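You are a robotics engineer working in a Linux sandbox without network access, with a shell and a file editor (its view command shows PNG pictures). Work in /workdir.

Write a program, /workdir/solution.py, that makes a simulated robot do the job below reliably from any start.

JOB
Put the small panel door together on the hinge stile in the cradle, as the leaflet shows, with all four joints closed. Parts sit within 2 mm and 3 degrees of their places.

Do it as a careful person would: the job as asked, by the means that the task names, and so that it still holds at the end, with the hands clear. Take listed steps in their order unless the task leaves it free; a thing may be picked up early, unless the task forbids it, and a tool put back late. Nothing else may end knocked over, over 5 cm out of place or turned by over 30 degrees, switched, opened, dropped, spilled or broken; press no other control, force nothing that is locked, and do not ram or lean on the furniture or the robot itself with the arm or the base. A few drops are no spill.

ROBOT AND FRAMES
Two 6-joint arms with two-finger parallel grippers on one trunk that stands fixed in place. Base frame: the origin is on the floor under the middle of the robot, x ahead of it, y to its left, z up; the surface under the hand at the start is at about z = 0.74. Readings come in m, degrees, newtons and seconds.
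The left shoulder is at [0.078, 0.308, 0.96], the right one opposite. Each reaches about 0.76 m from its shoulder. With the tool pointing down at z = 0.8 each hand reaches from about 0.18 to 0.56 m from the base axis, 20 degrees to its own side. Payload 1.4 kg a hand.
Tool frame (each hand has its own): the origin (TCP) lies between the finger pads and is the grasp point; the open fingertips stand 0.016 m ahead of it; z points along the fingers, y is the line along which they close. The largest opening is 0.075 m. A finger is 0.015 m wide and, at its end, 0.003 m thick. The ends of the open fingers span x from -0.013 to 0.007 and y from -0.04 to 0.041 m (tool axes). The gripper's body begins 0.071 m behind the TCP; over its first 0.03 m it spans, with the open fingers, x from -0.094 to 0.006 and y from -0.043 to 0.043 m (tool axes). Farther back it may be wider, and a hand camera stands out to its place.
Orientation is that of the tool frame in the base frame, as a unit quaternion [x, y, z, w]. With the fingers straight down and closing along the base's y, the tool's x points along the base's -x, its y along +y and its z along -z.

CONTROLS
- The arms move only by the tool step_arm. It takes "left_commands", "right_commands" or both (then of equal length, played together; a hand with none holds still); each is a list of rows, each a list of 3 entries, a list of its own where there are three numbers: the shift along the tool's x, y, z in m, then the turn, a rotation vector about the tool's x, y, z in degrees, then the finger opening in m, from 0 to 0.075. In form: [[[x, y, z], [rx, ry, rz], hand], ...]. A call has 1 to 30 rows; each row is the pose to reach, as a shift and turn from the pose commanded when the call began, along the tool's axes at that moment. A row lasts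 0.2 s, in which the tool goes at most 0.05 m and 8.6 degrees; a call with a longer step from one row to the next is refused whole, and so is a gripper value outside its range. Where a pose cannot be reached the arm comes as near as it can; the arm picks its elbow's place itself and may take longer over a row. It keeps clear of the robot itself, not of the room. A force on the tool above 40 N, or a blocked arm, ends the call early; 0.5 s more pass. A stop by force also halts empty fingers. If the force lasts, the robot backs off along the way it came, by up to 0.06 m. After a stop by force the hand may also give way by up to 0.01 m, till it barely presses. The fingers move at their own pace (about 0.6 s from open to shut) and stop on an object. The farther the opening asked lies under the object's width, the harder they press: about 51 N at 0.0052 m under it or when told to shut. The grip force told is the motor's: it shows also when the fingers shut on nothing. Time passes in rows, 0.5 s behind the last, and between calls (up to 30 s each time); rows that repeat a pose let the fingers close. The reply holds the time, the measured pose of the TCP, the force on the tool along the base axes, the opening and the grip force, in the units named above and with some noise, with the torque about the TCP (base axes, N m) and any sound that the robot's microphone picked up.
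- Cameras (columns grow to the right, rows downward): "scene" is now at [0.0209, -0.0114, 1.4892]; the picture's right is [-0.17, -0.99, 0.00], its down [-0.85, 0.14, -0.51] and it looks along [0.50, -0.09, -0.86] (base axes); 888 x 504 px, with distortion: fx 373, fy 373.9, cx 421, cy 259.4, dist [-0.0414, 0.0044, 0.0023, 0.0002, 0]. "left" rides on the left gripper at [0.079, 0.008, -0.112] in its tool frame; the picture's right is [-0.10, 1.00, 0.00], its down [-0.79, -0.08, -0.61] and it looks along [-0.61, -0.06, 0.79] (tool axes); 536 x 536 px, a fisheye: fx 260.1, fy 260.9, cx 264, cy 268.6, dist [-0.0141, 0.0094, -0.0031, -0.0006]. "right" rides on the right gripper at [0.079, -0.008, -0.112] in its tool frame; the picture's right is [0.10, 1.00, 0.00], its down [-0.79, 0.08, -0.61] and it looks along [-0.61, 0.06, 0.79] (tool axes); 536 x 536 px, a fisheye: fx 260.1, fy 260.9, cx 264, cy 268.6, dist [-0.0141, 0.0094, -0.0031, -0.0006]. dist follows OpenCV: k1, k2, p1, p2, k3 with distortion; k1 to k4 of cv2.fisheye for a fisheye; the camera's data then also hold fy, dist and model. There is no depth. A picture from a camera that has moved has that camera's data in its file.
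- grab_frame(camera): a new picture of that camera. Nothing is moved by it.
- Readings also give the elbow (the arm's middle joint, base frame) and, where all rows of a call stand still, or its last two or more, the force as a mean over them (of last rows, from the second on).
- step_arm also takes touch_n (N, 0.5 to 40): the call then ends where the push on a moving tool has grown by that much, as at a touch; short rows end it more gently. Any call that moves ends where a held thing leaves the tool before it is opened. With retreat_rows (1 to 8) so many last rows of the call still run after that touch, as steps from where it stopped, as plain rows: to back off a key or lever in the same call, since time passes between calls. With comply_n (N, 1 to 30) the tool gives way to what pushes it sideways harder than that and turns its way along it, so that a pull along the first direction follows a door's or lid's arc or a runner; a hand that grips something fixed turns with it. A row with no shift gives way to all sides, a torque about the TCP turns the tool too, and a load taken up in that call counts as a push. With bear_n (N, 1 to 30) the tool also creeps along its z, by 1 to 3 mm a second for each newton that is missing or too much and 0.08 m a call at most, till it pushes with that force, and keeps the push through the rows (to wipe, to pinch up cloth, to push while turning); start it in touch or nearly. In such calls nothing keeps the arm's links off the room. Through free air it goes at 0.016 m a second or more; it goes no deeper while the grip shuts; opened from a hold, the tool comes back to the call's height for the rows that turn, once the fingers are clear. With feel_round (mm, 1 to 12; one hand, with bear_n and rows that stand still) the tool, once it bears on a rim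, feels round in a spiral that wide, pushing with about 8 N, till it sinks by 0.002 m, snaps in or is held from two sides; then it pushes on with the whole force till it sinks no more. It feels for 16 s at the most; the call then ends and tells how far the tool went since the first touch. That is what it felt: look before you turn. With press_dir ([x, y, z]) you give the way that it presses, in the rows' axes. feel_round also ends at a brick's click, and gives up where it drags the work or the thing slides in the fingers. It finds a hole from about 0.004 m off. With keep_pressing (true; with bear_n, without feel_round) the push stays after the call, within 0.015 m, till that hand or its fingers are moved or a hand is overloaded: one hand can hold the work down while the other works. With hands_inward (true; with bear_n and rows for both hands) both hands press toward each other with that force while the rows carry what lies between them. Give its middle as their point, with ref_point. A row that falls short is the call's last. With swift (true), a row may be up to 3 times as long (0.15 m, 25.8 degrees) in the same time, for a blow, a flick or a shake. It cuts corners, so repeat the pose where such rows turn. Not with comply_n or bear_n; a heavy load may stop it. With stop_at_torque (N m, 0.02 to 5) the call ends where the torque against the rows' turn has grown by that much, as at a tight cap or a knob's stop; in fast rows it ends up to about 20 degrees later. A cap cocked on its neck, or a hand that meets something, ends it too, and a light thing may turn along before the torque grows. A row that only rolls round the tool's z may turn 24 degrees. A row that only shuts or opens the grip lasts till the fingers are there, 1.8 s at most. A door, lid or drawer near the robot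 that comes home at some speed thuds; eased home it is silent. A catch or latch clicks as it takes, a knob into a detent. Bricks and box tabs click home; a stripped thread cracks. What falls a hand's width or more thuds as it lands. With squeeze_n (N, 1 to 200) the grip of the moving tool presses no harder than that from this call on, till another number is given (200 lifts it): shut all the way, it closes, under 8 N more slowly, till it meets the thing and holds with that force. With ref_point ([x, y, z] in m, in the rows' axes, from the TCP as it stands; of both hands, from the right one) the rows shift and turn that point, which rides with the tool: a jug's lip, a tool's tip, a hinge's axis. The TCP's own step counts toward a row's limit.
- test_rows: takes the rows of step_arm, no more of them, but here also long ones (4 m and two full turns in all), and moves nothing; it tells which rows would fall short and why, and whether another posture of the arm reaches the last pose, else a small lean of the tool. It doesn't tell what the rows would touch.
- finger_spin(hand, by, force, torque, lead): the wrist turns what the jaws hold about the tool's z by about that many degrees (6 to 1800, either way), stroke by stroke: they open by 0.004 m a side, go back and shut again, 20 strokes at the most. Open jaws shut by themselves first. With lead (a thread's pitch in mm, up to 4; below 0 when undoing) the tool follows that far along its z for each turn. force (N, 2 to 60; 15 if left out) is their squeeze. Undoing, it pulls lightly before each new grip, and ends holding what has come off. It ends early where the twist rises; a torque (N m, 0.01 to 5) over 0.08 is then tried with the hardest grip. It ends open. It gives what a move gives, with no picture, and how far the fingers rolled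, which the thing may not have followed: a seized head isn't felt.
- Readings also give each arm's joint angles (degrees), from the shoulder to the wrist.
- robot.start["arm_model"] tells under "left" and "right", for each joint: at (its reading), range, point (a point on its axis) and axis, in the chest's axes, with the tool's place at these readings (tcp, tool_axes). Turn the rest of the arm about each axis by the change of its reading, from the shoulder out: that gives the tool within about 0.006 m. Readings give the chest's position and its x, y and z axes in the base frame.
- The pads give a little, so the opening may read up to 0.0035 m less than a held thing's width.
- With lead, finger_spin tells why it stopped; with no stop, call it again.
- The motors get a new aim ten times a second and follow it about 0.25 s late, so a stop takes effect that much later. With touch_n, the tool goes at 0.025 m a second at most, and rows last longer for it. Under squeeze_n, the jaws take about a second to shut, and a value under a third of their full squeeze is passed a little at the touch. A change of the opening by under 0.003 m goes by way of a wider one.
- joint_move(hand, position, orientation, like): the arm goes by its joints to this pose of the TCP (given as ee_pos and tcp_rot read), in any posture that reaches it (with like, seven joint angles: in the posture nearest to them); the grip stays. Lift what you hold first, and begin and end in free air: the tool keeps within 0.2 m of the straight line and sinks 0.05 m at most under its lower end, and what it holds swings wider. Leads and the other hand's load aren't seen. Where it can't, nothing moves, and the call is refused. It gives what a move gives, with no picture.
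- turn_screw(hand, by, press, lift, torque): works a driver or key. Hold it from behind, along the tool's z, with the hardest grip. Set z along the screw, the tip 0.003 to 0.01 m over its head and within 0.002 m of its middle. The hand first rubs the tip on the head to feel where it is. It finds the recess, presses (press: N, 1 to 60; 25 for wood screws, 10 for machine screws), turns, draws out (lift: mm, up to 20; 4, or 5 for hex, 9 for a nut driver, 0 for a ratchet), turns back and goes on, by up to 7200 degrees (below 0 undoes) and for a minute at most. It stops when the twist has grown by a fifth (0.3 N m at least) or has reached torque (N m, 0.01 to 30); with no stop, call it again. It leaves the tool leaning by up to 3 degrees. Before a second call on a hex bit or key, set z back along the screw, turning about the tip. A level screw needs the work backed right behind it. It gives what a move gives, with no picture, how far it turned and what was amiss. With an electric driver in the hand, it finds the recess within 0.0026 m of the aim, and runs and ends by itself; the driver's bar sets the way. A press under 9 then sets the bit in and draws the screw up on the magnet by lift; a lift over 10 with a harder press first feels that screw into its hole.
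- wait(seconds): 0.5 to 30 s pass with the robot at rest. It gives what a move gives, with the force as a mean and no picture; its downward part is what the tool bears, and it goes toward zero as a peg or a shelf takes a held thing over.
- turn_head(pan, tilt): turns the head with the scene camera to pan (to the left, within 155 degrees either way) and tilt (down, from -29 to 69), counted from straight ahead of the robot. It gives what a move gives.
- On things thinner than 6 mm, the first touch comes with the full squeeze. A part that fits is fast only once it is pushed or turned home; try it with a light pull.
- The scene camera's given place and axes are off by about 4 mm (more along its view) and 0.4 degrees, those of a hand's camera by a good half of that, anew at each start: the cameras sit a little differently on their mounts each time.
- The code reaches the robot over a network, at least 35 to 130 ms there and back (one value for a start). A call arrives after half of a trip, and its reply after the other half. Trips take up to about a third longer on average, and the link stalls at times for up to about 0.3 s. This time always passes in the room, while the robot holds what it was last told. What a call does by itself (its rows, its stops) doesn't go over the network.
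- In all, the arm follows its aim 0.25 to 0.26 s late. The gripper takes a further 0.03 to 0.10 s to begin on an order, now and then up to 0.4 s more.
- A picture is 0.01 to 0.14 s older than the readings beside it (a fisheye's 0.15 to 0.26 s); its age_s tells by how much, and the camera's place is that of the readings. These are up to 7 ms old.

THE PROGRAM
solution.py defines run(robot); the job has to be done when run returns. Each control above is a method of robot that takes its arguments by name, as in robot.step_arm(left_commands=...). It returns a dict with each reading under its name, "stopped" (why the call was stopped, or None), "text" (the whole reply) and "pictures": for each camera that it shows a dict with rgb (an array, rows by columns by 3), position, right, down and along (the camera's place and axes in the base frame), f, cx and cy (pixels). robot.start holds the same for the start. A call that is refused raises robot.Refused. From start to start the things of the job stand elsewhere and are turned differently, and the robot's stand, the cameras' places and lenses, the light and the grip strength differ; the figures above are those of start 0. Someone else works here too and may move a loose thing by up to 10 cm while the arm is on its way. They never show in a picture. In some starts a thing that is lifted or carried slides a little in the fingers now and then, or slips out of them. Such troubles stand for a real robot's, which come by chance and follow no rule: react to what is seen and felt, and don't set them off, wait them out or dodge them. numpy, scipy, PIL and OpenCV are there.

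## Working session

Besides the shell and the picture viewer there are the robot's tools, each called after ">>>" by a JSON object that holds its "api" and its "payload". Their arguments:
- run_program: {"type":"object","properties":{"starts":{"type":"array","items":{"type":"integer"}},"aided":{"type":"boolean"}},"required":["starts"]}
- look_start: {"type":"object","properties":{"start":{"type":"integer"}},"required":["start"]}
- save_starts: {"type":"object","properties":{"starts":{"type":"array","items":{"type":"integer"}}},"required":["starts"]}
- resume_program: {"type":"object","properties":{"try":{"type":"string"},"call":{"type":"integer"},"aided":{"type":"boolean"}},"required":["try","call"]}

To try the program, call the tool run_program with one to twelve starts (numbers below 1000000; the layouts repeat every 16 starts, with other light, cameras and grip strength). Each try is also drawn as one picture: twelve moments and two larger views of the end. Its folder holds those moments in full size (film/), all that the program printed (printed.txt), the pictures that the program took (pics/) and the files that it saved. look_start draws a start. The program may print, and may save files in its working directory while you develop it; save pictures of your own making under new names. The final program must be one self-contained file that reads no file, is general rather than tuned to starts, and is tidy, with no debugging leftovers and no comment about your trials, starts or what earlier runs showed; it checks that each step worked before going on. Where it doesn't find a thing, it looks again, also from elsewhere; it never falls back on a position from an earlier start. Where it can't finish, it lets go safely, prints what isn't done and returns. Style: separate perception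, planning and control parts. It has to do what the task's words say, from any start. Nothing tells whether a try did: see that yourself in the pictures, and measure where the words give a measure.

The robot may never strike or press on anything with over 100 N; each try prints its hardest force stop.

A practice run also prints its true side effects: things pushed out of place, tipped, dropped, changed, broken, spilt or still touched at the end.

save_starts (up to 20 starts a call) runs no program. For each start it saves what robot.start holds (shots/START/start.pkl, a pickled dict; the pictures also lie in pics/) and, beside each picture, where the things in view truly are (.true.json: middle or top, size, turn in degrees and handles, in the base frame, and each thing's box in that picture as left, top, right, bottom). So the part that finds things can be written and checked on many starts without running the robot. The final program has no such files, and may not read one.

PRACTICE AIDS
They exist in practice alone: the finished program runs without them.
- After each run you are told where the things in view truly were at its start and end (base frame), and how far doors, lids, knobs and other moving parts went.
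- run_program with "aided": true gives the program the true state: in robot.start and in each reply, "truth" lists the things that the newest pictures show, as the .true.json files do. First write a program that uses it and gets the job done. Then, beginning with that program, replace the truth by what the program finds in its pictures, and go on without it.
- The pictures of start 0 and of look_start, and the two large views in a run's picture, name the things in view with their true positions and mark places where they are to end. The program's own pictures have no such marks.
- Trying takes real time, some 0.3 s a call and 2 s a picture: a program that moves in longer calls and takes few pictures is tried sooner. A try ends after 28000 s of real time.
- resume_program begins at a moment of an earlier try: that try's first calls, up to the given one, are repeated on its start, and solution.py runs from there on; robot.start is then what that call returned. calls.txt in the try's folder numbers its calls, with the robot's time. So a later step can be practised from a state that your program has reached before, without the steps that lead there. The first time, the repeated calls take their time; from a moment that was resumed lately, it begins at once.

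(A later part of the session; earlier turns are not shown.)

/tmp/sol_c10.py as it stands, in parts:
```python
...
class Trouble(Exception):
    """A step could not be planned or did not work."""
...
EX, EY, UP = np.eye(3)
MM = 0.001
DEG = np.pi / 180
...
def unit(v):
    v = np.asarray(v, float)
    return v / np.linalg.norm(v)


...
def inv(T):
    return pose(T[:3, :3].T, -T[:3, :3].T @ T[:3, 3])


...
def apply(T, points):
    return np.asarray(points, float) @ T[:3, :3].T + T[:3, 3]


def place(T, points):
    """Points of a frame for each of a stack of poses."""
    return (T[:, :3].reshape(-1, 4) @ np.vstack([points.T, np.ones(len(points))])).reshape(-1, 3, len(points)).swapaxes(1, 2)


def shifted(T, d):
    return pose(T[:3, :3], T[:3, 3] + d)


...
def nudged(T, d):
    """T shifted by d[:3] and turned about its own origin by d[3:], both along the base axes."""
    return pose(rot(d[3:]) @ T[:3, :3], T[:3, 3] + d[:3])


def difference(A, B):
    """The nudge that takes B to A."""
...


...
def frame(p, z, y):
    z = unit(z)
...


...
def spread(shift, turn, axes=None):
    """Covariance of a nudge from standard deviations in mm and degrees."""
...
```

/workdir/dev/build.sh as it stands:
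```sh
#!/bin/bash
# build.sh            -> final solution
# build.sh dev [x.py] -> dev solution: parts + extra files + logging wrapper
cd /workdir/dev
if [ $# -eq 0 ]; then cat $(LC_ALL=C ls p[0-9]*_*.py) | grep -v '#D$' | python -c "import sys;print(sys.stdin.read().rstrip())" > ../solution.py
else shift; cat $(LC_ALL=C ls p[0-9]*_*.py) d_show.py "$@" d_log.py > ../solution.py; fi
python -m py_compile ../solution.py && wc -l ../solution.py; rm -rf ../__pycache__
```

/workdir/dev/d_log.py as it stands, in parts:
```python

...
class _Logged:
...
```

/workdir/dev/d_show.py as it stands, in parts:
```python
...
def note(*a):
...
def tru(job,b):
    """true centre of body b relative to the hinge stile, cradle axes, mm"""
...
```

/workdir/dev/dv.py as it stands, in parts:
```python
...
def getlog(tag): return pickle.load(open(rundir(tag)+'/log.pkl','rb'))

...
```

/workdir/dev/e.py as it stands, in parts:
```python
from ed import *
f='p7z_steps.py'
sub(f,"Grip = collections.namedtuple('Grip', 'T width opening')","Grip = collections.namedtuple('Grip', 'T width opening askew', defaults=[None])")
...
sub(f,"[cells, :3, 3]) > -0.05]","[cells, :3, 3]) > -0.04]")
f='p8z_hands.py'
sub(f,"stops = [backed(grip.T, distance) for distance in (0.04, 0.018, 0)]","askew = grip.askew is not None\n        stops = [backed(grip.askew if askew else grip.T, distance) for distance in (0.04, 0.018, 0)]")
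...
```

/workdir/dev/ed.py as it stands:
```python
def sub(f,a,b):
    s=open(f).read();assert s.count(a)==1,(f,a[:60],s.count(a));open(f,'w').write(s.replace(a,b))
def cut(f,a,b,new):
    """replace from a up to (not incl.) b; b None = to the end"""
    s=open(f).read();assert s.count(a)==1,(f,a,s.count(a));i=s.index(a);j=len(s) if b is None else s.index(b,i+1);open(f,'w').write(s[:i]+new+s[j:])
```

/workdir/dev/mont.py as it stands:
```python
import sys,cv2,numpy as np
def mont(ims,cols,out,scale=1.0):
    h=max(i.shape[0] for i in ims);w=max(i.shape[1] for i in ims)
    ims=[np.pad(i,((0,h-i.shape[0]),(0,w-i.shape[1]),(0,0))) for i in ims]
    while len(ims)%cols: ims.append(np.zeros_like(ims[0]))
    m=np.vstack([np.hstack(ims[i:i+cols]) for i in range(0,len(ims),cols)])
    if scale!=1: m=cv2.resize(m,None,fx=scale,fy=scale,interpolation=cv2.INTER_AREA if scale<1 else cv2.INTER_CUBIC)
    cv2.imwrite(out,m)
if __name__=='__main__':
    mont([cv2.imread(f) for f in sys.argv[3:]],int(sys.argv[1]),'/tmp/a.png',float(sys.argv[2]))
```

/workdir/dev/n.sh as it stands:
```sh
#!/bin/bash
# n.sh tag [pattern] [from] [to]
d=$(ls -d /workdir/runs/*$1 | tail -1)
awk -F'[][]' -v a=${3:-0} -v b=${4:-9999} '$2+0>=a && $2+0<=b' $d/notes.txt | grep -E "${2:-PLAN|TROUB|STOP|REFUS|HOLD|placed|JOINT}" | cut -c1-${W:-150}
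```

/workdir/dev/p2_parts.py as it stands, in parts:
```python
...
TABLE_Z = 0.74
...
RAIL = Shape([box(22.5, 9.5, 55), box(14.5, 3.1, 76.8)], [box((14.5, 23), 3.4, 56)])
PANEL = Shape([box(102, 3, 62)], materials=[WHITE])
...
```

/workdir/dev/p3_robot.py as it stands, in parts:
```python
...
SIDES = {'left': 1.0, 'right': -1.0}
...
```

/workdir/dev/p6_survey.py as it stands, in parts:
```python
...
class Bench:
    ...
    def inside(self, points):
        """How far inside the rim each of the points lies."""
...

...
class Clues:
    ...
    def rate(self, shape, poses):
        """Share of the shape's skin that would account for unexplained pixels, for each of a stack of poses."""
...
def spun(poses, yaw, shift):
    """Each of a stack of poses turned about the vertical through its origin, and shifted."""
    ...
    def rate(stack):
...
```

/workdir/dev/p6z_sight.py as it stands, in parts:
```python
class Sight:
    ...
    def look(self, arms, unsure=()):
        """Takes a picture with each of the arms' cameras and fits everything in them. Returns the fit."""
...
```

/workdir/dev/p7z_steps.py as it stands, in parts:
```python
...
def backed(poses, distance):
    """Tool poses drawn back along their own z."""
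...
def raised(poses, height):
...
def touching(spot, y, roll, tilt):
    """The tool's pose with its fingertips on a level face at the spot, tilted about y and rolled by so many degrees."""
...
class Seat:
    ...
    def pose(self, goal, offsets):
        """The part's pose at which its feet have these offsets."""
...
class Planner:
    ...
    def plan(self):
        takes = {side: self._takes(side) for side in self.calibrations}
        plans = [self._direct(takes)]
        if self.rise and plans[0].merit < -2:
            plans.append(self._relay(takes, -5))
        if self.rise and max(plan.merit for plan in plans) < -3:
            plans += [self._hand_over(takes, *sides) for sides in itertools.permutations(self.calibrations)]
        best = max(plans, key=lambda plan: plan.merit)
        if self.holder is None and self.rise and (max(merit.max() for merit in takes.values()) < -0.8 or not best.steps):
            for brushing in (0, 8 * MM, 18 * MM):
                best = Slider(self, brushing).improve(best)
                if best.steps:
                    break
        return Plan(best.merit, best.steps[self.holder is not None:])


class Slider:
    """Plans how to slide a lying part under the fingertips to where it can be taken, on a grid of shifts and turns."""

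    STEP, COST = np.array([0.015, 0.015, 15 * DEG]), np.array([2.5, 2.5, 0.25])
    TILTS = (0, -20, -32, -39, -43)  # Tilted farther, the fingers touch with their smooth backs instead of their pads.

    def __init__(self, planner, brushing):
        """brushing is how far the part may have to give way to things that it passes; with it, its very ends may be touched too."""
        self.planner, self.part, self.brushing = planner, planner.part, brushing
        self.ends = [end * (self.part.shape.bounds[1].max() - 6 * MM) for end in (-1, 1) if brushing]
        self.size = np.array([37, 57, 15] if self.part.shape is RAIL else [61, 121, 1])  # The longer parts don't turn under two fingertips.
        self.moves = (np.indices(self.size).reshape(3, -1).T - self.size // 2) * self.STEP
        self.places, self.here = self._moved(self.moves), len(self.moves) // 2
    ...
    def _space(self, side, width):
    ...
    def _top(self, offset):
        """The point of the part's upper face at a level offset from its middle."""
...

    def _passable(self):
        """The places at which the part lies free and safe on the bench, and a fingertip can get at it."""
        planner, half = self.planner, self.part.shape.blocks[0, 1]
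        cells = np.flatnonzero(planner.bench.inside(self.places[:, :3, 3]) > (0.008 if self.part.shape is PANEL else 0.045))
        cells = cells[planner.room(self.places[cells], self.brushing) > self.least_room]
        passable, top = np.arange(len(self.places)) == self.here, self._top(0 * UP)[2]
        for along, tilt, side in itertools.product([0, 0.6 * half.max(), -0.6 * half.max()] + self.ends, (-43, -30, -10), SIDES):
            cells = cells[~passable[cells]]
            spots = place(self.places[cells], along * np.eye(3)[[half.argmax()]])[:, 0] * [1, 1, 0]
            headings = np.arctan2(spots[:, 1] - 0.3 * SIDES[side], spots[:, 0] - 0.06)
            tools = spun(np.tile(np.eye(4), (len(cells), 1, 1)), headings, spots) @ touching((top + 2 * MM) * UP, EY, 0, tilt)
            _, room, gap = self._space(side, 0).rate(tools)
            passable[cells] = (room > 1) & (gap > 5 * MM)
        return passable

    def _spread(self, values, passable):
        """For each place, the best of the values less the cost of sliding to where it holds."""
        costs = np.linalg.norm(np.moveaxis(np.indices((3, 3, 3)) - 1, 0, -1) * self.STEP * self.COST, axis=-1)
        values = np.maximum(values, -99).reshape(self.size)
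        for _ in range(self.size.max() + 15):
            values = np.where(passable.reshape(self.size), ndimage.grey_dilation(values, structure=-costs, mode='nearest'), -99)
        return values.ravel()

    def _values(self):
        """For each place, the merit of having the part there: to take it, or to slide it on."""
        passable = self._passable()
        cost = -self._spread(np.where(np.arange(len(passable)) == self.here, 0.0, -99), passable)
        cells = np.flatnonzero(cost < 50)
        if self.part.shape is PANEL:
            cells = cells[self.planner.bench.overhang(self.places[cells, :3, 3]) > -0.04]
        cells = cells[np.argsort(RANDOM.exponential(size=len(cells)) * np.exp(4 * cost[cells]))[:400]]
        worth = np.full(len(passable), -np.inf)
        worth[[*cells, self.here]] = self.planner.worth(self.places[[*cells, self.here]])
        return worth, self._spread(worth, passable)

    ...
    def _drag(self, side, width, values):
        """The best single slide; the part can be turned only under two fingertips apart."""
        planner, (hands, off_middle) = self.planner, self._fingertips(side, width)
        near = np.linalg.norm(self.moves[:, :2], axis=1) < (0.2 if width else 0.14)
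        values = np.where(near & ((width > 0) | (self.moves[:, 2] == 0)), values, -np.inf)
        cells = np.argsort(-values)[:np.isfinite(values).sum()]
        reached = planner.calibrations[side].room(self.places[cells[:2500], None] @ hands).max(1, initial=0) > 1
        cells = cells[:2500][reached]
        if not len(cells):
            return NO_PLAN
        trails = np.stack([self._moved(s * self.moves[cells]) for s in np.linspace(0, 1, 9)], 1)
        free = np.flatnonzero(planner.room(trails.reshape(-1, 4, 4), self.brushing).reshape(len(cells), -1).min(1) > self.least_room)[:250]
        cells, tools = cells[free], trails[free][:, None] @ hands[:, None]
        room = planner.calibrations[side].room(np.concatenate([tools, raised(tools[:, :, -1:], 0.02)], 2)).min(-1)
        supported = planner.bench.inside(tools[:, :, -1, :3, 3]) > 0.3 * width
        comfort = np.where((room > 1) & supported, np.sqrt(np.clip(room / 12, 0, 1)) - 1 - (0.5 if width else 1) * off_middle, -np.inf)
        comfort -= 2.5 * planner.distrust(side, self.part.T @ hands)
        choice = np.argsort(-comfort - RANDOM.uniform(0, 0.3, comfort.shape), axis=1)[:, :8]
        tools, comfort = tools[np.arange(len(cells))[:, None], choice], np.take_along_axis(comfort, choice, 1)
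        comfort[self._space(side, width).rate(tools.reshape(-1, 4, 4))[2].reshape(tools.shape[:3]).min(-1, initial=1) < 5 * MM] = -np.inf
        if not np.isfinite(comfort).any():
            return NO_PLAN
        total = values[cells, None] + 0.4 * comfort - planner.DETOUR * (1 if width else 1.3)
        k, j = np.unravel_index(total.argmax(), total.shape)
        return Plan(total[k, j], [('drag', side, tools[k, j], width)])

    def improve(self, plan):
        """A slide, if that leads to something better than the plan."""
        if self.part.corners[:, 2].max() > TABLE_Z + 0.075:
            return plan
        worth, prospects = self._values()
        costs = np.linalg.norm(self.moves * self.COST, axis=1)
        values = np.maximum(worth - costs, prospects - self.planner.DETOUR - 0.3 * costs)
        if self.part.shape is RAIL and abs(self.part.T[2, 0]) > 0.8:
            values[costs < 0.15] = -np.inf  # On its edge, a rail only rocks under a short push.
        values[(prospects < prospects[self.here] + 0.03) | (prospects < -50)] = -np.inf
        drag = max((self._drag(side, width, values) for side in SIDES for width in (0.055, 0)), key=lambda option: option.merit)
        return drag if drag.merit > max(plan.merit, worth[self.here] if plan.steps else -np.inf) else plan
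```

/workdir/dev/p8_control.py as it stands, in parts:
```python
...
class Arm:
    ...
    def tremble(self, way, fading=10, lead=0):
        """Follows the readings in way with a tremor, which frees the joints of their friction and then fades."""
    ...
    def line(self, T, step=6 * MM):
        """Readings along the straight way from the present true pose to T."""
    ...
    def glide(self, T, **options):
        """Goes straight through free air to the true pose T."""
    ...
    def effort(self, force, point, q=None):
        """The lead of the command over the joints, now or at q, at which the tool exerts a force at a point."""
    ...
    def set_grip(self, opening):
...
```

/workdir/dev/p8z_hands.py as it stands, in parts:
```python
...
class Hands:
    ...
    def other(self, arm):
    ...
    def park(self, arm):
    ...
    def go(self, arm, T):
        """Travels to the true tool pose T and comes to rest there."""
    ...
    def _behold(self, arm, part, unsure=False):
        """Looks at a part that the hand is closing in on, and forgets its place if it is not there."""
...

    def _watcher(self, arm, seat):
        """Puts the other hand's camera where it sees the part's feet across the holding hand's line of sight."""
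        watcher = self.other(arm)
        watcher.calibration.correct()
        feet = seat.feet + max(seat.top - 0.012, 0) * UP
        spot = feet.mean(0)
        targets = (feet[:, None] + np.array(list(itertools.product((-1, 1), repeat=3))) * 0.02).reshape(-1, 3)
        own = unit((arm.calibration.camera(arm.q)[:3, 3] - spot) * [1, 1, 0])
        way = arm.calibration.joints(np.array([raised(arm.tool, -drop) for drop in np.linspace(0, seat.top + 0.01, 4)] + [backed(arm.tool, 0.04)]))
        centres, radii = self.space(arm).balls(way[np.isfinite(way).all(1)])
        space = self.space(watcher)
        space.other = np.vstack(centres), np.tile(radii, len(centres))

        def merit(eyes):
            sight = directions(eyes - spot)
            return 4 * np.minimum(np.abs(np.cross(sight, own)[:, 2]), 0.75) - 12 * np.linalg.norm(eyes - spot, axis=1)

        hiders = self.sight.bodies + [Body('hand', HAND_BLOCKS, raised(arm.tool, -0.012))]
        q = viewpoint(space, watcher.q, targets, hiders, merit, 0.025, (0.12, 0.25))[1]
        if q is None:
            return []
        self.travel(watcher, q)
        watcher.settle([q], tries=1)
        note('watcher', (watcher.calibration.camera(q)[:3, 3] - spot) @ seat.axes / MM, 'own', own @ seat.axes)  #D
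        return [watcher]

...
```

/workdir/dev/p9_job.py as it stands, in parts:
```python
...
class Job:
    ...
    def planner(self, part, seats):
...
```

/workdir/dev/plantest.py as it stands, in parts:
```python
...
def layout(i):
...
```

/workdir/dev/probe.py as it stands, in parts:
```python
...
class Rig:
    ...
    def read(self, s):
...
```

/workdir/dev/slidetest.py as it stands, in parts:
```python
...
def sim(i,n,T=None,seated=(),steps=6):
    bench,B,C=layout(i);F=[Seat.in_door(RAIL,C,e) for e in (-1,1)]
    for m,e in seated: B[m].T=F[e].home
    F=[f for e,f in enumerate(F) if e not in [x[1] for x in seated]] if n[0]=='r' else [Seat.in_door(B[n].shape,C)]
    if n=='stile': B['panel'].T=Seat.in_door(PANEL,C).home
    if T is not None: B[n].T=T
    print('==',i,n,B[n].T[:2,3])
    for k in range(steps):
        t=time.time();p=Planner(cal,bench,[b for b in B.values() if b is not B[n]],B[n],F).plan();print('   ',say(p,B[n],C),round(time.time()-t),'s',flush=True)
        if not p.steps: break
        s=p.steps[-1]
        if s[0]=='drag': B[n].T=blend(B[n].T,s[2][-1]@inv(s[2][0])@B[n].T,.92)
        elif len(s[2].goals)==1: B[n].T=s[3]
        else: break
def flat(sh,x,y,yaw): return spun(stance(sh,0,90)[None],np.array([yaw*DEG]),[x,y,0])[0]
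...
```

```bash
cd /workdir/dev; python - <<'E'
from ed import *
f='p7z_steps.py'
sub(f,"""            for brushing in (0, 8 * MM, 18 * MM):
                best = Slider(self, brushing).improve(best)
""","""            for brushing, way in itertools.product((0, 8 * MM, 18 * MM), [Slider] + [Tugger] * (self.part.shape is RAIL)):
                best = way(self, brushing).improve(best)
""")
sub(f,"""    STEP, COST = np.array([0.015, 0.015, 15 * DEG]), np.array([2.5, 2.5, 0.25])
""","""    ACTION, WIDTHS = 'drag', (0.055, 0)
    STEP, COST = np.array([0.015, 0.015, 15 * DEG]), np.array([2.5, 2.5, 0.25])
""")
cut(f,"    def _passable(self):","    def _spread(",'''    def _clear(self):
        """For each place, whether the part lies free and safe on the bench there."""
        clear = self.planner.bench.inside(self.places[:, :3, 3]) > (0.008 if self.part.shape is PANEL else 0.045)
        clear[clear] = self.planner.room(self.places[clear], self.brushing) > self.least_room
        return clear

    def _passable(self):
        """For each place, whether it is clear and a fingertip can get at the part there."""
        cells, half, top = np.flatnonzero(self._clear()), self.part.shape.blocks[0, 1], self._top(0 * UP)[2]
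        passable = np.zeros(len(self.places), bool)
        for along, tilt, side in itertools.product([0, 0.6 * half.max(), -0.6 * half.max()] + self.ends, (-43, -30, -10), SIDES):
            cells = cells[~passable[cells]]
            spots = place(self.places[cells], along * np.eye(3)[[half.argmax()]])[:, 0] * [1, 1, 0]
            headings = np.arctan2(spots[:, 1] - 0.3 * SIDES[side], spots[:, 0] - 0.06)
            tools = spun(np.tile(np.eye(4), (len(cells), 1, 1)), headings, spots) @ touching((top + 2 * MM) * UP, EY, 0, tilt)
            _, room, gap = self._space(side, 0).rate(tools)
            passable[cells] = (room > 1) & (gap > 5 * MM)
        return passable

''')
sub(f,"""        passable = self._passable()
""","""        passable = self._passable()
        passable[self.here] = True
""")
sub(f,"[('drag', side, tools[k, j], width)]","[(self.ACTION, side, tools[k, j], width)]")
sub(f,"for width in (0.055, 0)), key","for width in self.WIDTHS), key")
s=open(f).read().rstrip()+'''


class Tugger(Slider):
    """Plans how to draw a lying rail nearer by a tenon, which a low hand with one finger above the other reaches from farther off."""

    ACTION, WIDTHS = 'tug', (0.017,)
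    TILTS, DEPTH = (-63, -58), 9 * MM

    def _passable(self):
        return self._clear()

    def _fingertips(self, side, width):
        """Tool poses, in the part's frame, that put the lower finger's tip on the bench under a tenon, and how awkward each is."""
        T, tenon, tools = self.part.T, self.part.shape.blocks[1, 1], []
        for end, flank, skew in itertools.product((-1, 1), (-1, 1), np.arange(-10, 91, 10) * DEG):
            inward, across = -end * T[:3, 2], -flank * T[:3, 0]
            heading = unit((np.cos(skew) * across + np.sin(skew) * inward) * [1, 1, 0])
            spot = apply(T, tenon * [flank, 0, end]) + 5 * MM * (np.sin(skew) * across + np.cos(skew) * inward) + self.DEPTH * heading
            for tilt in self.TILTS:
                along = np.sin(-tilt * DEG) * heading - np.cos(tilt * DEG) * UP
                tool = frame([*spot[:2], TABLE_Z], along, UP * np.sign(np.cross(UP, heading) @ (np.cos(skew) * inward - np.sin(skew) * across)))
                tools.append(tool @ pose(None, [0, np.sign(tool[2, 1]) * (width / 2 + 3 * MM), -0.016]))
        tools = np.array(tools)
        _, room, gap = self._space(side, width).rate(np.concatenate([tools, raised(tools, 0.02)]))
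        usable = ((room > 0) & (gap > 5 * MM)).reshape(2, -1).all(0) & (abs(T[2, 1]) > 0.99)
        return inv(T) @ tools[usable], -4 * tools[usable, 2, 2] - 1.8
'''
open(f,'w').write(s+'\n\n')
sub('p8z_hands.py',"    def _watcher(self",'''    def tug(self, part, side, way, width):
        """Slides the lower finger along the bench under a rail's tenon, pinches that and draws the rail along the way."""
        arm, grip, self.purpose = self.arms[side], inv(part.T) @ way[0], (side, way[0])
        short = -0.025 * unit(way[0][:3, 2] * [1, 1, 0])
        self.park(self.other(arm))
        arm.set_grip(width)
        self.go(arm, shifted(way[0], short + 0.02 * UP))
        part.cov = part.cov + spread([3, 3, 1], [0.5, 0.5, 2])
        self._behold(arm, part, True)
        arm.glide(shifted(part.T @ grip, short + 3 * MM * UP))
        self._behold(arm, part)
        trail = arm.line(shifted(part.T @ grip, short))
        arm.tremble(trail, 3, arm.effort(-3 * UP, apply(arm.tool, 0.016 * UP)))
        note('tug down', difference(arm.tool, shifted(part.T @ grip, short)) / ([MM] * 3 + [DEG] * 3))  #D
        arm.tremble(arm.line(part.T @ grip, 3 * MM), 6, arm.effort(-3 * UP, apply(arm.tool, 0.016 * UP)))
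        note('tug in', difference(arm.tool, part.T @ grip) / ([MM] * 3 + [DEG] * 3), tru(self, part))  #D
        self.sight.look([arm])  #D
        start = arm.tool
        arm.set_grip(0.011)
        arm.set_grip(0)
        note('tug width', arm.width)  #D
        self.sight.look([arm])  #D
        if arm.width > 3 * MM:
            for T in way[1:]:
                arm.tremble(arm.line(raised(T, 8 * MM)), 0)
            arm.tremble(arm.line(raised(way[-1], 2 * MM)), 3)
        move = difference(arm.tool @ inv(start) @ part.T, part.T)
        part.T, part.cov = nudged(part.T, move * [1, 1, 0, 0, 0, 1]), spread([10, 10, 0.5], [0.5, 0.5, 10])
        pinched = arm.width > 3 * MM
        note('tug end', arm.width)  #D
        arm.set_grip(width)
        arm.tremble(arm.line(backed(arm.tool, 0.04)), 6)
        self._behold(arm, part, True)
        if not pinched:
            raise Trouble(f'the {side} hand did not get hold of the {part.name}')

    def _watcher(self''')
E
cat > tugtest.py <<'E'
from slidetest import *
for i,x,y,yaw in ((7,.749,.226,0),(9,.813,.355,10),(9,.79,.3,-30),(9,.81,.3,90),(4,.80,.2,50)):
    B=layout(i)[1];n=max(('rail 1','rail 2'),key=lambda n:B[n].T[0,3]);m='rail 1' if n=='rail 2' else 'rail 2'
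    sim(i,n,flat(RAIL,x,y,yaw),[(m,0)],3)
E
time python tugtest.py
```

```text
== 7 rail 2 [0.75 0.23]
    -3.1 drag l by [-105.   90.    0.] tilt 43 w0 6 s
    -1.6 drag l by [-90.  75.   0.] tilt 39 w0.055 10 s
    -0.6 take l w45/73 at[ 0 11 16] tilt0; fit l x0.1 z[ 0 10  0] short 0 2 s
== 9 rail 2 [0.81 0.35]
    -2.6 tug l by [-180.    0.  -30.] tilt 63 w0.017 7 sTraceback (most recent call last):
  File "/workdir/dev/tugtest.py", line 4, in <module>
    sim(i,n,flat(RAIL,x,y,yaw),[(m,0)],3)
    ~~~^^^^^^^^^^^^^^^^^^^^^^^^^^^^^^^^^^
  File "/workdir/dev/slidetest.py", line 14, in sim
    elif len(s[2].goals)==1: B[n].T=s[3]
             ^^^^^^^^^^
AttributeError: 'numpy.ndarray' object has no attribute 'goals'

real	0m29.817s
user	0m22.326s
sys	0m1.974s
```

```bash
cd /workdir/dev; sed -i "s/if s\[0\]=='drag'/if s[0] in ('drag','tug')/" slidetest.py; time python tugtest.py; cat /tmp/sv_new.txt | diff - /tmp/sv_old.txt | tail; ./build.sh dev
```

```text
== 7 rail 2 [0.75 0.23]
    -3.1 drag l by [-105.   90.    0.] tilt 43 w0 5 s
    -1.6 drag l by [-90.  75.   0.] tilt 39 w0.055 11 s
    -0.6 take l w45/73 at[ 0 11 16] tilt0; fit l x0.1 z[ 0 10  0] short 0 1 s
== 9 rail 2 [0.81 0.35]
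    -2.6 tug l by [-180.    0.  -30.] tilt 63 w0.017 8 s
    -1.7 drag l by [-75. 150.  15.] tilt 43 w0.055 13 s
    -0.5 take l w45/73 at[ 0 13 19] tilt22; fit l x0.1 z[ 0  9 -4] short 0 1 s
== 9 rail 2 [0.79 0.3 ]
    -2.9 tug l by [-120.  150.   30.] tilt 63 w0.017 8 s
    -1.7 drag l by [-150.   45.   15.] tilt 43 w0.055 9 s
    -0.5 take l w45/73 at[ 0 11 16] tilt0; fit l x0.1 z[ 0 10  0] short 0 1 s
== 9 rail 2 [0.81 0.3 ]
    -3.3 tug l by [-150.   90.  -30.] tilt 63 w0.017 9 s
    -1.8 take l w45/73 at[ 0 11 -6] tilt45; lay [0.46 0.48] 1 s
    -0.5 take l w45/73 at[ 0 11 16] tilt0; fit l x0.1 z[ 0 10  0] short 0 1 s
== 4 rail 1 [0.8 0.2]
    -3.2 tug l by [-120.   75.   -0.] tilt 63 w0.017 9 s
    -1.8 take l w45/73 at[  0  11 -21] tilt45; lay [0.53 0.38] 1 s
    -0.5 take l w45/73 at[ 0 11 16] tilt0; fit l x0.1 z[ 0 10  0] short 0 1 s
> 031_start188 [] ['door rail 13', 'door rail 17', 'plywood panel 14', 'plain stile 14', 'panel rest 14'] ['rail 2']
17c17
< 031_start204 [] [] ['rail 2']
---
> 031_start204 [] ['door rail 13'] ['rail 2']
19a20,23
> 032_start220 [] [] ['rail 2']
> 032_start234 [] [] ['rail 2']
> 032_start250 [] [] ['rail 2']
> done
2784 ../solution.py
real	1m23.012s
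user	1m1.848s
sys	0m5.404s
```

>>> {"api": "run_program", "payload": {"starts": [185,263], "aided": true}}

```text
start 185: the program ran to its end; ended at 776 s after 305 calls; force stops 0; side effects: none; picture: runs/035_start185/film.png
truly, at the start (base frame, m): door rail middle [0.732, 0.352, 0.749], turned -160.0 degrees; door rail middle [0.445, 0.149, 0.749], turned 15.0 degrees; plywood panel middle [0.466, -0.186, 0.81], turned 5.0 degrees; plain stile middle [0.473, -0.266, 0.78], turned 5.0 degrees; rail rest middle [0.473, 0.313, 0.755], turned -78.0 degrees; panel rest middle [0.47, -0.226, 0.755], turned 5.0 degrees; hinge stile middle [0.55, 0.04, 0.774], turned -90.0 degrees
truly, at the end (base frame, m): door rail middle [0.55, -0.078, 0.852], turned 90.0 degrees; door rail middle [0.55, 0.157, 0.852], turned -90.0 degrees; plywood panel middle [0.55, 0.039, 0.851], turned -90.0 degrees; plain stile middle [0.55, 0.039, 0.929], turned 90.0 degrees; rail rest middle [0.473, 0.313, 0.755], turned -78.0 degrees; panel rest middle [0.469, -0.226, 0.755], turned 5.0 degrees
The door is together and its joints are closed.
calls 305 cpu 158

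start 263: the program ran to its end; ended at 908 s after 361 calls; force stops 0; side effects: none; picture: runs/035_start263/film.png
truly, at the start (base frame, m): door rail middle [0.382, 0.115, 0.749], turned 53.0 degrees; door rail middle [0.661, 0.22, 0.749], turned 169.0 degrees; plywood panel middle [0.453, -0.293, 0.81], turned -24.0 degrees; plain stile middle [0.421, -0.367, 0.78], turned -24.0 degrees; hinge stile middle [0.5, -0.06, 0.774], turned -90.0 degrees; panel rest middle [0.437, -0.33, 0.755], turned -24.0 degrees; rail rest middle [0.49, 0.23, 0.755], turned -90.0 degrees
truly, at the end (base frame, m): door rail middle [0.5, -0.178, 0.852], turned 90.0 degrees; door rail middle [0.5, 0.057, 0.852], turned -90.0 degrees; plywood panel middle [0.5, -0.06, 0.851], turned -90.0 degrees; plain stile middle [0.5, -0.06, 0.929], turned 90.0 degrees; panel rest middle [0.437, -0.33, 0.755], turned -24.0 degrees
Setback: the rail 2 has slipped out of the left hand.
Setback: the rail 2 has slipped out of the left hand.
The door is together and its joints are closed.
calls 361 cpu 185
```

```bash
cd /workdir/dev; for s in 185 263; do echo == $s; W=170 ./n.sh 035_start$s 'PLAN|TROUBLE|tug|HOLD|width|settle' | head -30; done
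```

```text
== 185
[39] PLAN rail 2 -1.9 drag l by [-165.   60.   15.] tilt 43 w0.055
[45]   settle [-0.6  1.6  4.9 -4.3  0.7 -0.2] 4.3mm 0.26 bias [ 0.2 -1.3  1.  -2.3  0.3 -0.6]
[61] PLAN rail 2 -0.5 take l w45/73 at[  0 -13 -19] tilt22; fit l x0.1 z[ 0  9 -4] short 0
[77] width 0.0444
[81]   settle [-0.3 -4.7 -1.5 -0.6  5.2 -1.6] 6.6mm 0.78 bias [ 0.6  1.7 -4.3  1.1 -1.   0.8]
[82]   settle [-1.2 -3.4 -1.8  0.  -2.  -0.4] 4.6mm 0.50 bias [ 0.4 -2.1 -5.   0.8  3.1 -0. ]
[87]   settle [-0.3  5.3  0.9 -1.7 -1.2  1. ] 5.6mm 0.40 bias [-0.2 -4.8 -5.9  0.8  2.1 -0.2]
[131] PLAN rail 1 -0.9 take l w45/73 at[  0  13 -34] tilt22; fit l x-0.1 z[ 0  9 -4] short 0
[143] width 0.0444
[147]   settle [-0.7  0.6 -2.9 -7.2  1.4 -2.2] 5.0mm 0.90 bias [ 0.8 -0.8 -1.2  2.  -0.1  2.2]
[168]   settle [ 0.2  1.7  0.  10.5  0.8  0.4] 5.6mm 1.22 bias [ 0.1 -0.9 -4.7 -4.3  0.9  0.7]
[174] PLAN panel -1.7 take l w6/34 at[-55   0  46] tilt82; fit l x0.0 z[10  0 -1] short 40
[191] width 0.0052
[196]   settle [  1.4 -12.2   9.8 -16.1 -10.2  18.8] 10.1mm 1.12 bias [-0.9  1.4 -1.1 -5.4 -0.2 -5.3]
[202]   settle [-0.1 -2.6 -6.2 13.  -0.7 -7.7] 4.6mm 0.36 bias [  0.4   1.4 -16.5  10.8  -8.7  -4. ]
[243] PLAN stile -0.6 take r w19/47 at[-29   0  18] tilt61; fit r x0.0 z[-9  0 -5] short 0
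[257] width 0.0184
[261]   settle [ 0.4 -7.5 -8.8 -3.4 -5.7 -0.7] 13.7mm 2.10 bias [-0.6  0.6  0.1  0.5 -0.7 -0.3]
[272]   settle [ -0.3  -1.9  19.9 -13.   -0.1   2.5] 7.9mm 0.73 bias [-0.6 -4.5 -6.5 -5.2 -8.   0.4]
[275]   settle [ -0.6  -5.  -16.5  13.1  -1.1  -0.6] 12.5mm 0.89 bias [ -0.7  -5.4   9.4 -15.5  -8.    1.7]
[276]   settle [  0.6   0.9  13.6 -13.6   0.8   3.2] 6.9mm 0.38 bias [-1.  -9.4 -3.8 -5.1 -8.5  1.4]
[296]   settle [ 1.2  3.4 -1.7 13.1  6.9 -3.7] 5.8mm 1.36 bias [ -0.7  -8.9   7.1 -15.9  -8.1   3.9]
== 263
[35] PLAN rail 2 -1.8 drag l by [-105.  135.   45.] tilt 43 w0.055
[49] PLAN rail 1 -0.5 take l w45/73 at[ 0 11 16] tilt1; fit l x0.1 z[ 0 10  0] short 0
[59] width 0.0443
[63]   settle [-0.4 -1.5 -4.5 -5.5 -0.5 -0.7] 6.3mm 1.09 bias [ 0.  -0.3 -0.3 -0.2 -0.3 -0.6]
[73]   settle [-0.  -1.5 -4.3 -0.2  0.5 -0.5] 4.6mm 0.56 bias [-0.7 -3.4  0.4 -4.2 -0.8  0.8]
[102] PLAN rail 2 -1.7 take l w45/73 at[  0 -11   0] tilt1; lay [0.5 0.4]
[113] width 0.044
[120] TROUBLE the rail 2 has slipped out of the left hand
[132] PLAN rail 2 -0.5 take l w45/73 at[ 0 11 -1] tilt7; fit l x-0.1 z[ 0 10 -1] short 0
[144] width 0.0445
[145] TROUBLE the rail 2 has slipped out of the left hand
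[157] PLAN rail 2 -0.6 take l w45/73 at[ 0 13 -4] tilt30; fit l x-0.1 z[ 0  9 -5] short 0
[169] width 0.0443
[174]   settle [-0.9 -1.6 -5.3 -0.5  0.9  1.9] 5.8mm 0.88 bias [ 0.4 -2.4  2.9 -2.4 -0.9  0.1]
[178]   settle [ 0.2 -1.8 -9.7  7.6 -1.5 -2.5] 6.5mm 0.64 bias [0. 0. 0. 0. 0. 0.]
[208]   settle [-0.9  1.   3.9  1.8 -0.4 -2.3] 4.8mm 0.81 bias [-0.2 -2.4 -3.1 -2.9  0.2  0.6]
[213] PLAN panel -1.0 take l w6/34 at[-39   0  57] tilt67; fit l x0.0 z[ 9  0 -4] short 12
[220]   settle [ 0.3 -1.2 -4.3  1.2  2.1  0.6] 4.3mm 0.51 bias [ 0.1 -0.6 -1.8  2.1  0.1  0.1]
[226]   settle [ 0.1 -6.   3.6 -4.6 -2.5  1.6] 5.7mm 0.84 bias [-0.3  2.  -3.4  3.5  0.9 -0.7]
[231] width 0.005
[235]   settle [ -0.    5.7 -18.9   4.9  -5.4   2.6] 5.8mm 0.82 bias [-0.2 -3.2  1.  -1.2 -0.1 -0.2]
[280]   settle [ 1.6 -0.7  4.5  7.7  6.8 -0.1] 5.2mm 1.28 bias [-1.4 -2.3 -4.2 -6.6 -7.1  1.3]
[289] PLAN stile -0.4 take r w19/47 at[-28   0  19] tilt52; fit r x0.0 z[-8  0 -6] short 0
[304] width 0.0184
[309]   settle [  0.4  -7.5   4.4 -12.3  -7.2   3.7] 6.5mm 1.46 bias [ 0.9  0.5 -0.3  0.6  0.5 -1. ]
[352]   settle [-0.6  7.   2.8 -1.2  7.7  1. ] 8.4mm 1.22 bias [ 0.5 -7.6  0.4 -4.1 -7.8  0.3]
```

```bash
cd /workdir/runs; sed -n 38,75p 033_start263/calls.txt | cut -c1-90; echo; W=120 ../dev/n.sh 031_start185 'PLAN|TROUBLE' | head -5; sed -n 44,62p 031_start185/calls.txt | cut -c1-90
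```

```text
38 118.5 s step_arm
39 121.4 s step_arm
40 121.5 s grab_frame
41 123.1 s joint_move
42 125.1 s step_arm
43 125.9 s joint_move
44 127.7 s step_arm
45 132.7 s step_arm
46 132.8 s grab_frame
47 141.7 s step_arm
48 144.6 s step_arm
49 144.7 s grab_frame
50 148.8 s step_arm
51 151.8 s step_arm
52 151.9 s grab_frame
53 165.5 s step_arm
54 170.4 s step_arm
55 173.5 s step_arm
56 173.6 s grab_frame
57 177.9 s step_arm
58 178.0 s grab_frame
59 182.1 s step_arm
60 185.1 s step_arm
61 185.2 s grab_frame
62 187.2 s step_arm
63 191.0 s step_arm
64 191.1 s grab_frame
65 196.5 s step_arm
66 199.5 s step_arm
67 202.5 s step_arm
68 208.5 s step_arm
69 211.5 s step_arm
70 211.6 s grab_frame
71 211.8 s grab_frame
72 217.8 s step_arm
73 220.8 s step_arm
74 220.9 s grab_frame
75 221.0 s grab_frame

[34] PLAN rail 2 -2.0 drag l by [-165.   90.   15.] tilt 43 w0.055
[41] TROUBLE the rail 2 is not where it was
[59] PLAN rail 1 -0.5 take l w45/73 at[ 0 11 16] tilt0; fit l x0.1 z[ 0 10  0] short 0
[110] TROUBLE found no way to bring the rail 2 to its place
[127] TROUBLE found no way to bring the rail 2 to its place
44 128.7 s joint_move
45 130.5 s step_arm
46 135.1 s step_arm
47 135.2 s grab_frame
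48 144.1 s step_arm
49 147.1 s step_arm
50 147.2 s grab_frame
51 155.5 s step_arm
52 158.6 s step_arm
53 158.6 s grab_frame
54 165.0 s step_arm
55 168.0 s step_arm
56 168.1 s grab_frame
57 172.8 s step_arm
58 175.8 s step_arm
59 175.9 s grab_frame
60 186.0 s step_arm
61 192.1 s step_arm
62 195.2 s step_arm
```

```bash
cd /workdir/runs; grep -c . 033_start263/calls.txt; awk '{print $4}' 033_start263/calls.txt | uniq -c | awk '{s+=$1; printf "%s:%s ", s, substr($2,1,2)}' | cut -c1-900; echo; sed -n 104,114p 031_start185/calls.txt
```

```text
459
1:jo 2:st 3:jo 4:st 5:tu 6:gr 9:st 10:gr 12:st 13:gr 15:st 16:gr 19:st 20:gr 22:st 23:gr 25:st 26:gr 28:st 29:gr 31:st 32:gr 34:st 35:gr 39:st 40:gr 41:jo 42:st 43:jo 45:st 46:gr 48:st 49:gr 51:st 52:gr 55:st 56:gr 57:st 58:gr 60:st 61:gr 63:st 64:gr 69:st 71:gr 73:st 75:gr 76:st 78:gr 80:st 82:gr 84:st 86:gr 87:st 89:gr 91:st 93:gr 94:st 96:gr 98:st 100:gr 103:st 105:gr 108:st 109:gr 110:jo 111:st 112:jo 113:st 114:gr 116:st 117:gr 119:st 120:gr 122:st 123:gr 125:st 126:gr 127:jo 128:st 129:jo 131:st 132:gr 134:st 135:gr 137:st 138:gr 140:st 141:gr 143:st 144:gr 145:jo 146:st 147:jo 149:st 150:gr 152:st 153:gr 155:st 156:gr 158:st 159:gr 161:st 162:gr 163:jo 164:st 165:jo 167:st 168:gr 170:st 171:gr 173:st 174:gr 176:st 177:gr 179:st 180:gr 181:jo 182:st 183:jo 185:st 186:gr 188:st 189:gr 191:st 192:gr 194:st 195:gr 197:st 198:gr 199:jo 200:st 201:jo 203:st 204:gr 206:st 207:gr 209:st 2

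104 291.7 s step_arm
105 291.8 s grab_frame
106 292.0 s grab_frame
107 300.6 s step_arm
108 301.6 s step_arm
109 305.6 s step_arm
110 305.8 s grab_frame
111 313.6 s joint_move
112 315.5 s step_arm
113 316.3 s joint_move
114 318.1 s step_arm
```

>>> {"api": "resume_program", "payload": {"try": "031_start185", "call": 45, "aided": true}}

```text
start 185: the program ran to its end; ended at 583 s after 168 calls; force stops 8, the hardest at 40 N; side effects: none; picture: runs/036_start185/film.png
truly, at the start (base frame, m): door rail middle [0.732, 0.352, 0.749], turned -160.0 degrees; door rail middle [0.445, 0.149, 0.749], turned 15.0 degrees; plywood panel middle [0.466, -0.186, 0.81], turned 5.0 degrees; plain stile middle [0.473, -0.266, 0.78], turned 5.0 degrees; rail rest middle [0.473, 0.313, 0.755], turned -78.0 degrees; panel rest middle [0.47, -0.226, 0.755], turned 5.0 degrees; hinge stile middle [0.55, 0.04, 0.774], turned -90.0 degrees
truly, at the end (base frame, m): door rail middle [0.811, 0.352, 0.749], turned -160.0 degrees; door rail middle [0.445, 0.149, 0.749], turned 15.0 degrees; plywood panel middle [0.466, -0.186, 0.81], turned 5.0 degrees; plain stile middle [0.473, -0.266, 0.78], turned 5.0 degrees; rail rest middle [0.473, 0.313, 0.755], turned -78.0 degrees; panel rest middle [0.47, -0.226, 0.755], turned 5.0 degrees
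Setback: the left arm was stopped: stopped in row 7 (left hand): the force on the tool passed its limit at 40 N (the readings are from after the stop); the commanded pose is now the measured one.
Setback: the left arm was stopped: stopped in row 6 (left hand): the force on the tool passed its limit at 40 N (the readings are from after the stop); the commanded pose is now the measured one.
Setback: the left arm was stopped: stopped in row 7 (left hand): the force on the tool passed its limit at 40 N (the readings are from after the stop); the commanded pose is now the measured one.
Setback: the left arm was stopped: stopped in row 6 (left hand): the force on the tool passed its limit at 40 N (the readings are from after the stop); the commanded pose is now the measured one.
Setback: the left arm was stopped: stopped in row 6 (left hand): the force on the tool passed its limit at 40 N (the readings are from after the stop); the commanded pose is now the measured one.
Setback: the left arm was stopped: stopped in row 6 (left hand): the force on the tool passed its limit at 40 N (the readings are from after the stop); the commanded pose is now the measured one.
Setback: the left arm was stopped: stopped in row 7 (left hand): the force on the tool passed its limit at 40 N (the readings are from after the stop); the commanded pose is now the measured one.
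Setback: the left arm was stopped: stopped in row 6 (left hand): the force on the tool passed its limit at 40 N (the readings are from after the stop); the commanded pose is now the measured one.
The door is not finished; not in place: rail 1, rail 2, panel, stile.
calls 168 cpu 90
```

```bash
cd /workdir/dev; W=190 ./n.sh 036_start185 '' 25 62 | grep -v confirms | head -60; cat v.py
```

```text
[39] PLAN rail 2 -2.5 tug l by [-195.   30.   15.] tilt 63 w0.017
[48] STOP stopped in row 7 (left hand): the force on the tool passed its limit at 40 N (the readings are from after the stop); the commanded pose is now the mea
[48] TROUBLE the left arm was stopped: stopped in row 7 (left hand): the force on the tool passed its limit at 40 N (the readings are from after the stop); the commanded pose is now the meas
[60] PLAN rail 2 -2.5 tug l by [-195.   15.   15.] tilt 63 w0.017
# v.py tag call [call...] -> /tmp/a.jpg of the fit pictures
import cv2,numpy as np,glob,sys
d=sorted(glob.glob('/workdir/runs/*'+sys.argv[1]))[-1]
a=[cv2.imread(f)[:820] for c in sys.argv[2:] for f in sorted(glob.glob(f'{d}/fit{int(c):03d}_*.jpg'))]
n=min(len(a),2 if len(a) in(2,4) else 3);a+=[a[0]*0]*(-len(a)%n)
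im=np.vstack([np.hstack(a[i:i+n]) for i in range(0,len(a),n)]);s=min(1,1400/im.shape[1])
cv2.imwrite('/tmp/a.jpg',cv2.resize(im,None,fx=s,fy=s,interpolation=cv2.INTER_AREA))
```

```bash
cd /workdir/dev; W=190 ./n.sh 036_start185 . 36 52 | head -40; python - <<'E'
from dv import *
L=getlog('036_start185')
for i in range(39,52):
    n,k,r=L[i]
    if 'left_ee_pos' in r: print(i,n,len(k.get('left_commands',[])),np.array(r['left_ee_pos'])*1e3,r['left_ft_force'],r['left_joint angles'],r['left_grip_width'],r.get('stopped') and 'STOP')
    else: print(i,n)
E
python v.py 036_start185 44 46
```

```text
[39] look ['l'] ['[-3.5 -2.4 -4.7 -0.2  0.5  0.1]'] r2:0.72/194
[39]   confirms rail 2 0.72 194 1.0
[39] groove rail 2 4.8 true 1.0
[39] PLAN rail 2 -2.5 tug l by [-195.   30.   15.] tilt 63 w0.017
[44] look ['l'] ['[-0.4 -0.9  0.4 -0.1 -0.1 -0.2]'] r2:0.73/192
[44]   confirms rail 2 0.73 192 1.0
[46] look ['l'] ['[-0.2 -0.4  0.2 -0.  -0.  -0.1]'] r2:0.74/209
[46]   confirms rail 2 0.74 209 1.0
[47] tug down [-1.1  0.7  0.3 -0.2  0.7  0.1]
[48] STOP stopped in row 7 (left hand): the force on the tool passed its limit at 40 N (the readings are from after the stop); the commanded pose is now the mea
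[48] TROUBLE the left arm was stopped: stopped in row 7 (left hand): the force on the tool passed its limit at 40 N (the readings are from after the stop); the commanded pose is now the meas
39 grab_frame
40 step_arm 3 [763.8 336.7 816.1] [-0.8, -0.9, 0.3] [-1.1, 73.1, 0.0, 46.1, -0.6, 99.1, 4.5] 0.0171 None
41 step_arm 21 [756.  405.9 780.1] [-1.1, -0.9, 1.0] [-9.9, 74.7, 0.0, 62.9, -20.3, 99.6, 95.0] 0.0171 None
42 step_arm 12 [754.4 405.3 771. ] [1.0, 0.0, -0.4] [-9.9, 75.6, 0.0, 62.5, -19.9, 99.6, 95.5] 0.0171 None
43 step_arm 12 [754.5 405.1 771.3] [-1.1, -0.2, -0.5] [-9.9, 75.6, 0.0, 62.5, -20.0, 99.5, 95.4] 0.0171 None
44 grab_frame
45 step_arm 14 [754.1 406.9 755.5] [1.7, 0.1, -0.8] [-9.9, 78.2, 0.0, 61.0, -20.9, 100.0, 95.5] 0.0171 None
46 grab_frame
47 step_arm 6 [753.6 408.1 752.7] [-1.9, -0.4, 4.2] [-10.0, 78.5, 0.0, 60.4, -19.8, 100.0, 95.6] 0.0165 None
48 step_arm 16 [764.9 410.3 756.8] [1.0, 1.5, -1.1] [-10.1, 80.8, 0.0, 53.6, -14.9, 99.7, 95.5] 0.0169 STOP
49 joint_move 0 [764.3 409.9 755.3] [-2.1, -0.9, 0.2] [-10.1, 80.8, 0.0, 53.5, -14.5, 99.7, 95.5] 0.0169 None
50 step_arm 11 [745.5 409.1 770.4] [0.0, -0.6, 0.3] [-10.3, 73.6, 0.0, 65.2, -18.6, 99.7, 95.5] 0.0169 None
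51 joint_move 0 [745.5 409.1 770.3] [0.2, 0.5, 0.1] [-10.3, 73.6, 0.0, 65.2, -18.6, 99.7, 95.5] 0.0169 None
```

View /tmp/a.jpg

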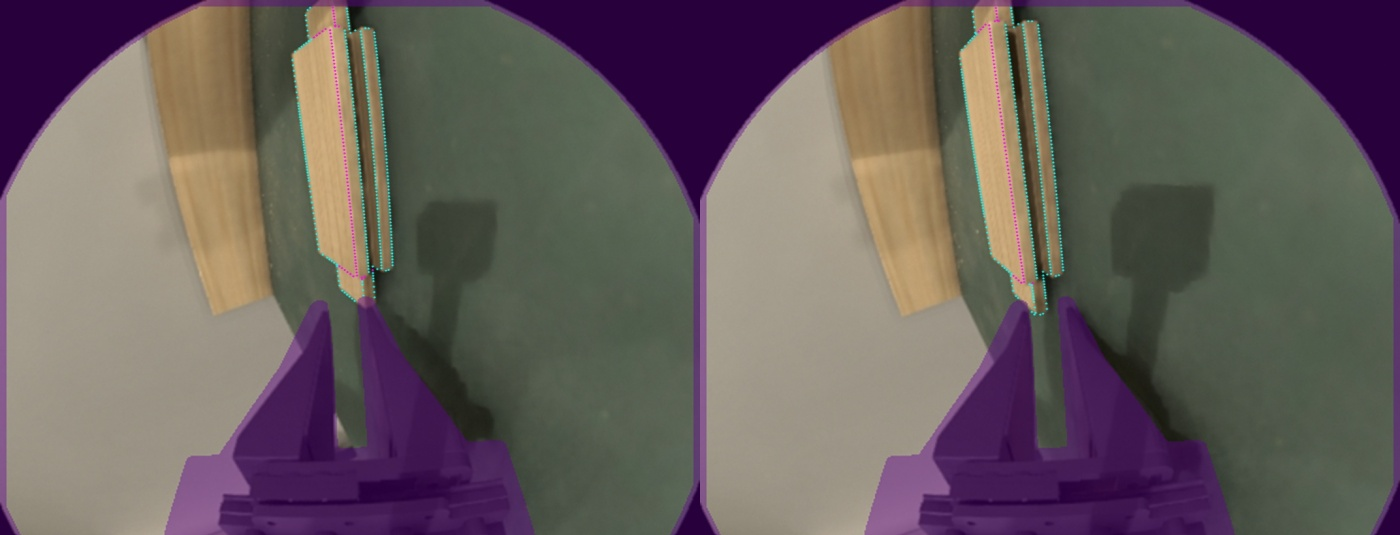

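```bash
cd /workdir/dev; python - <<'E'
from ed import *
sub('p7z_steps.py',"(-63, -58), 9 * MM","(-63, -58), 7 * MM")
cut('p8z_hands.py',"    def tug(self","        start = arm.tool\n        arm.set_grip(0.011)",'''    def tug(self, part, side, way, width):
        """Slips the lower finger under a rail's tenon, just clear of the bench, pinches that and draws the rail along the way."""
        arm, self.purpose = self.arms[side], (side, way[0])
        heading = unit(way[0][:3, 2] * [1, 1, 0])
        stops = [inv(part.T) @ shifted(way[0], (high * UP - short * heading) * MM) for short, high in ((25, 20), (19, 3.5), (10, 2), (5, 1.5), (0, 1))]
        self.park(self.other(arm))
        arm.set_grip(width)
        self.go(arm, part.T @ stops[0])
        part.cov = part.cov + spread([3, 3, 1], [0.5, 0.5, 2])
        self._behold(arm, part, True)
        for stop in stops[1:]:
            arm.glide(part.T @ stop, tolerance=0.8 * MM, tries=3)
            self._behold(arm, part)
            note('tug in', difference(arm.tool, part.T @ stop) / ([MM] * 3 + [DEG] * 3), arm.force, tru(self, part))  #D
''')
E
./build.sh dev
```

```text
2781 ../solution.py
```

>>> {"api": "resume_program", "payload": {"try": "031_start185", "call": 45, "aided": true}}

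```text
start 185: the program ran to its end; ended at 798 s after 232 calls; force stops 0; side effects: none; picture: runs/037_start185/film.png
truly, at the start (base frame, m): door rail middle [0.732, 0.352, 0.749], turned -160.0 degrees; door rail middle [0.445, 0.149, 0.749], turned 15.0 degrees; plywood panel middle [0.466, -0.186, 0.81], turned 5.0 degrees; plain stile middle [0.473, -0.266, 0.78], turned 5.0 degrees; rail rest middle [0.473, 0.313, 0.755], turned -78.0 degrees; panel rest middle [0.47, -0.226, 0.755], turned 5.0 degrees; hinge stile middle [0.55, 0.04, 0.774], turned -90.0 degrees
truly, at the end (base frame, m): door rail middle [0.822, 0.352, 0.749], turned -173.0 degrees; door rail middle [0.55, 0.157, 0.852], turned -90.0 degrees; plywood panel middle [0.466, -0.186, 0.81], turned 5.0 degrees; plain stile middle [0.473, -0.266, 0.78], turned 5.0 degrees; rail rest middle [0.473, 0.313, 0.755], turned -78.0 degrees; panel rest middle [0.47, -0.226, 0.755], turned 5.0 degrees
Setback: the left hand did not get hold of the rail 2.
Setback: the rail 1 has slipped out of the left hand.
Setback: found no way to bring the rail 2 to its place.
Setback: found no way to bring the rail 2 to its place.
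Setback: found no way to bring the rail 2 to its place.
Setback: the rail 2 was lost from sight.
Setback: found no way to bring the rail 2 to its place.
Setback: found no way to bring the rail 2 to its place.
The door is not finished; not in place: rail 2, panel, stile.
calls 232 cpu 172
```

```bash
cd /workdir/dev; W=190 ./n.sh 037_start185 'tug|PLAN|TROUBLE|settle' 30 90 | head -30; ls ../runs/037_start185 | grep fit0[4-6] | tr '\n' ' '
```

```text
[34] PLAN rail 2 -2.8 tug l by [-165.  105.   15.] tilt 63 w0.017
[42]   settle [-0.7  2.6  0.8  0.   1.4 -0.4] 4.1mm 0.40 bias [-0.1 -2.3 -0.8 -1.1 -1.5  0.1]
[44] tug in [ 0.3 -0.8 -0.1  0.  -0.1 -0.3] [ 1.   0.1 -0.2] est-true [-5.1 -0.4 -0.9] tilt 90
[48] tug in [-1.7 -0.2  1.3 -0.1 -0.4  1.3] [-0.8  0.3  0.1] est-true [-5.6 -0.9 -0.9] tilt 90
[50] tug in [-7.  -0.1 -0.7 -0.4 -0.1  2.8] [-1.6 -1.1  0.5] est-true [-4.9 -2.2 -1. ] tilt 90
[53] tug in [-9.1  0.6 -2.4 -1.  -0.2  3.6] [ 0.  -0.5  0.3] est-true [-6.1 -5.2 -1.2] tilt 90
[55] tug width 0.0
[56] tug end 0.0
[59] TROUBLE the left hand did not get hold of the rail 2
[73] PLAN rail 1 -0.5 take l w45/73 at[ 0 11 16] tilt0; fit l x0.1 z[ 0 10  0] short 0
[88] TROUBLE the rail 1 has slipped out of the left hand
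fit041_9.jpg fit044_0.jpg fit048_1.jpg fit050_2.jpg fit053_3.jpg fit056_4.jpg fit059_5.jpg fit068_6.jpg 
```

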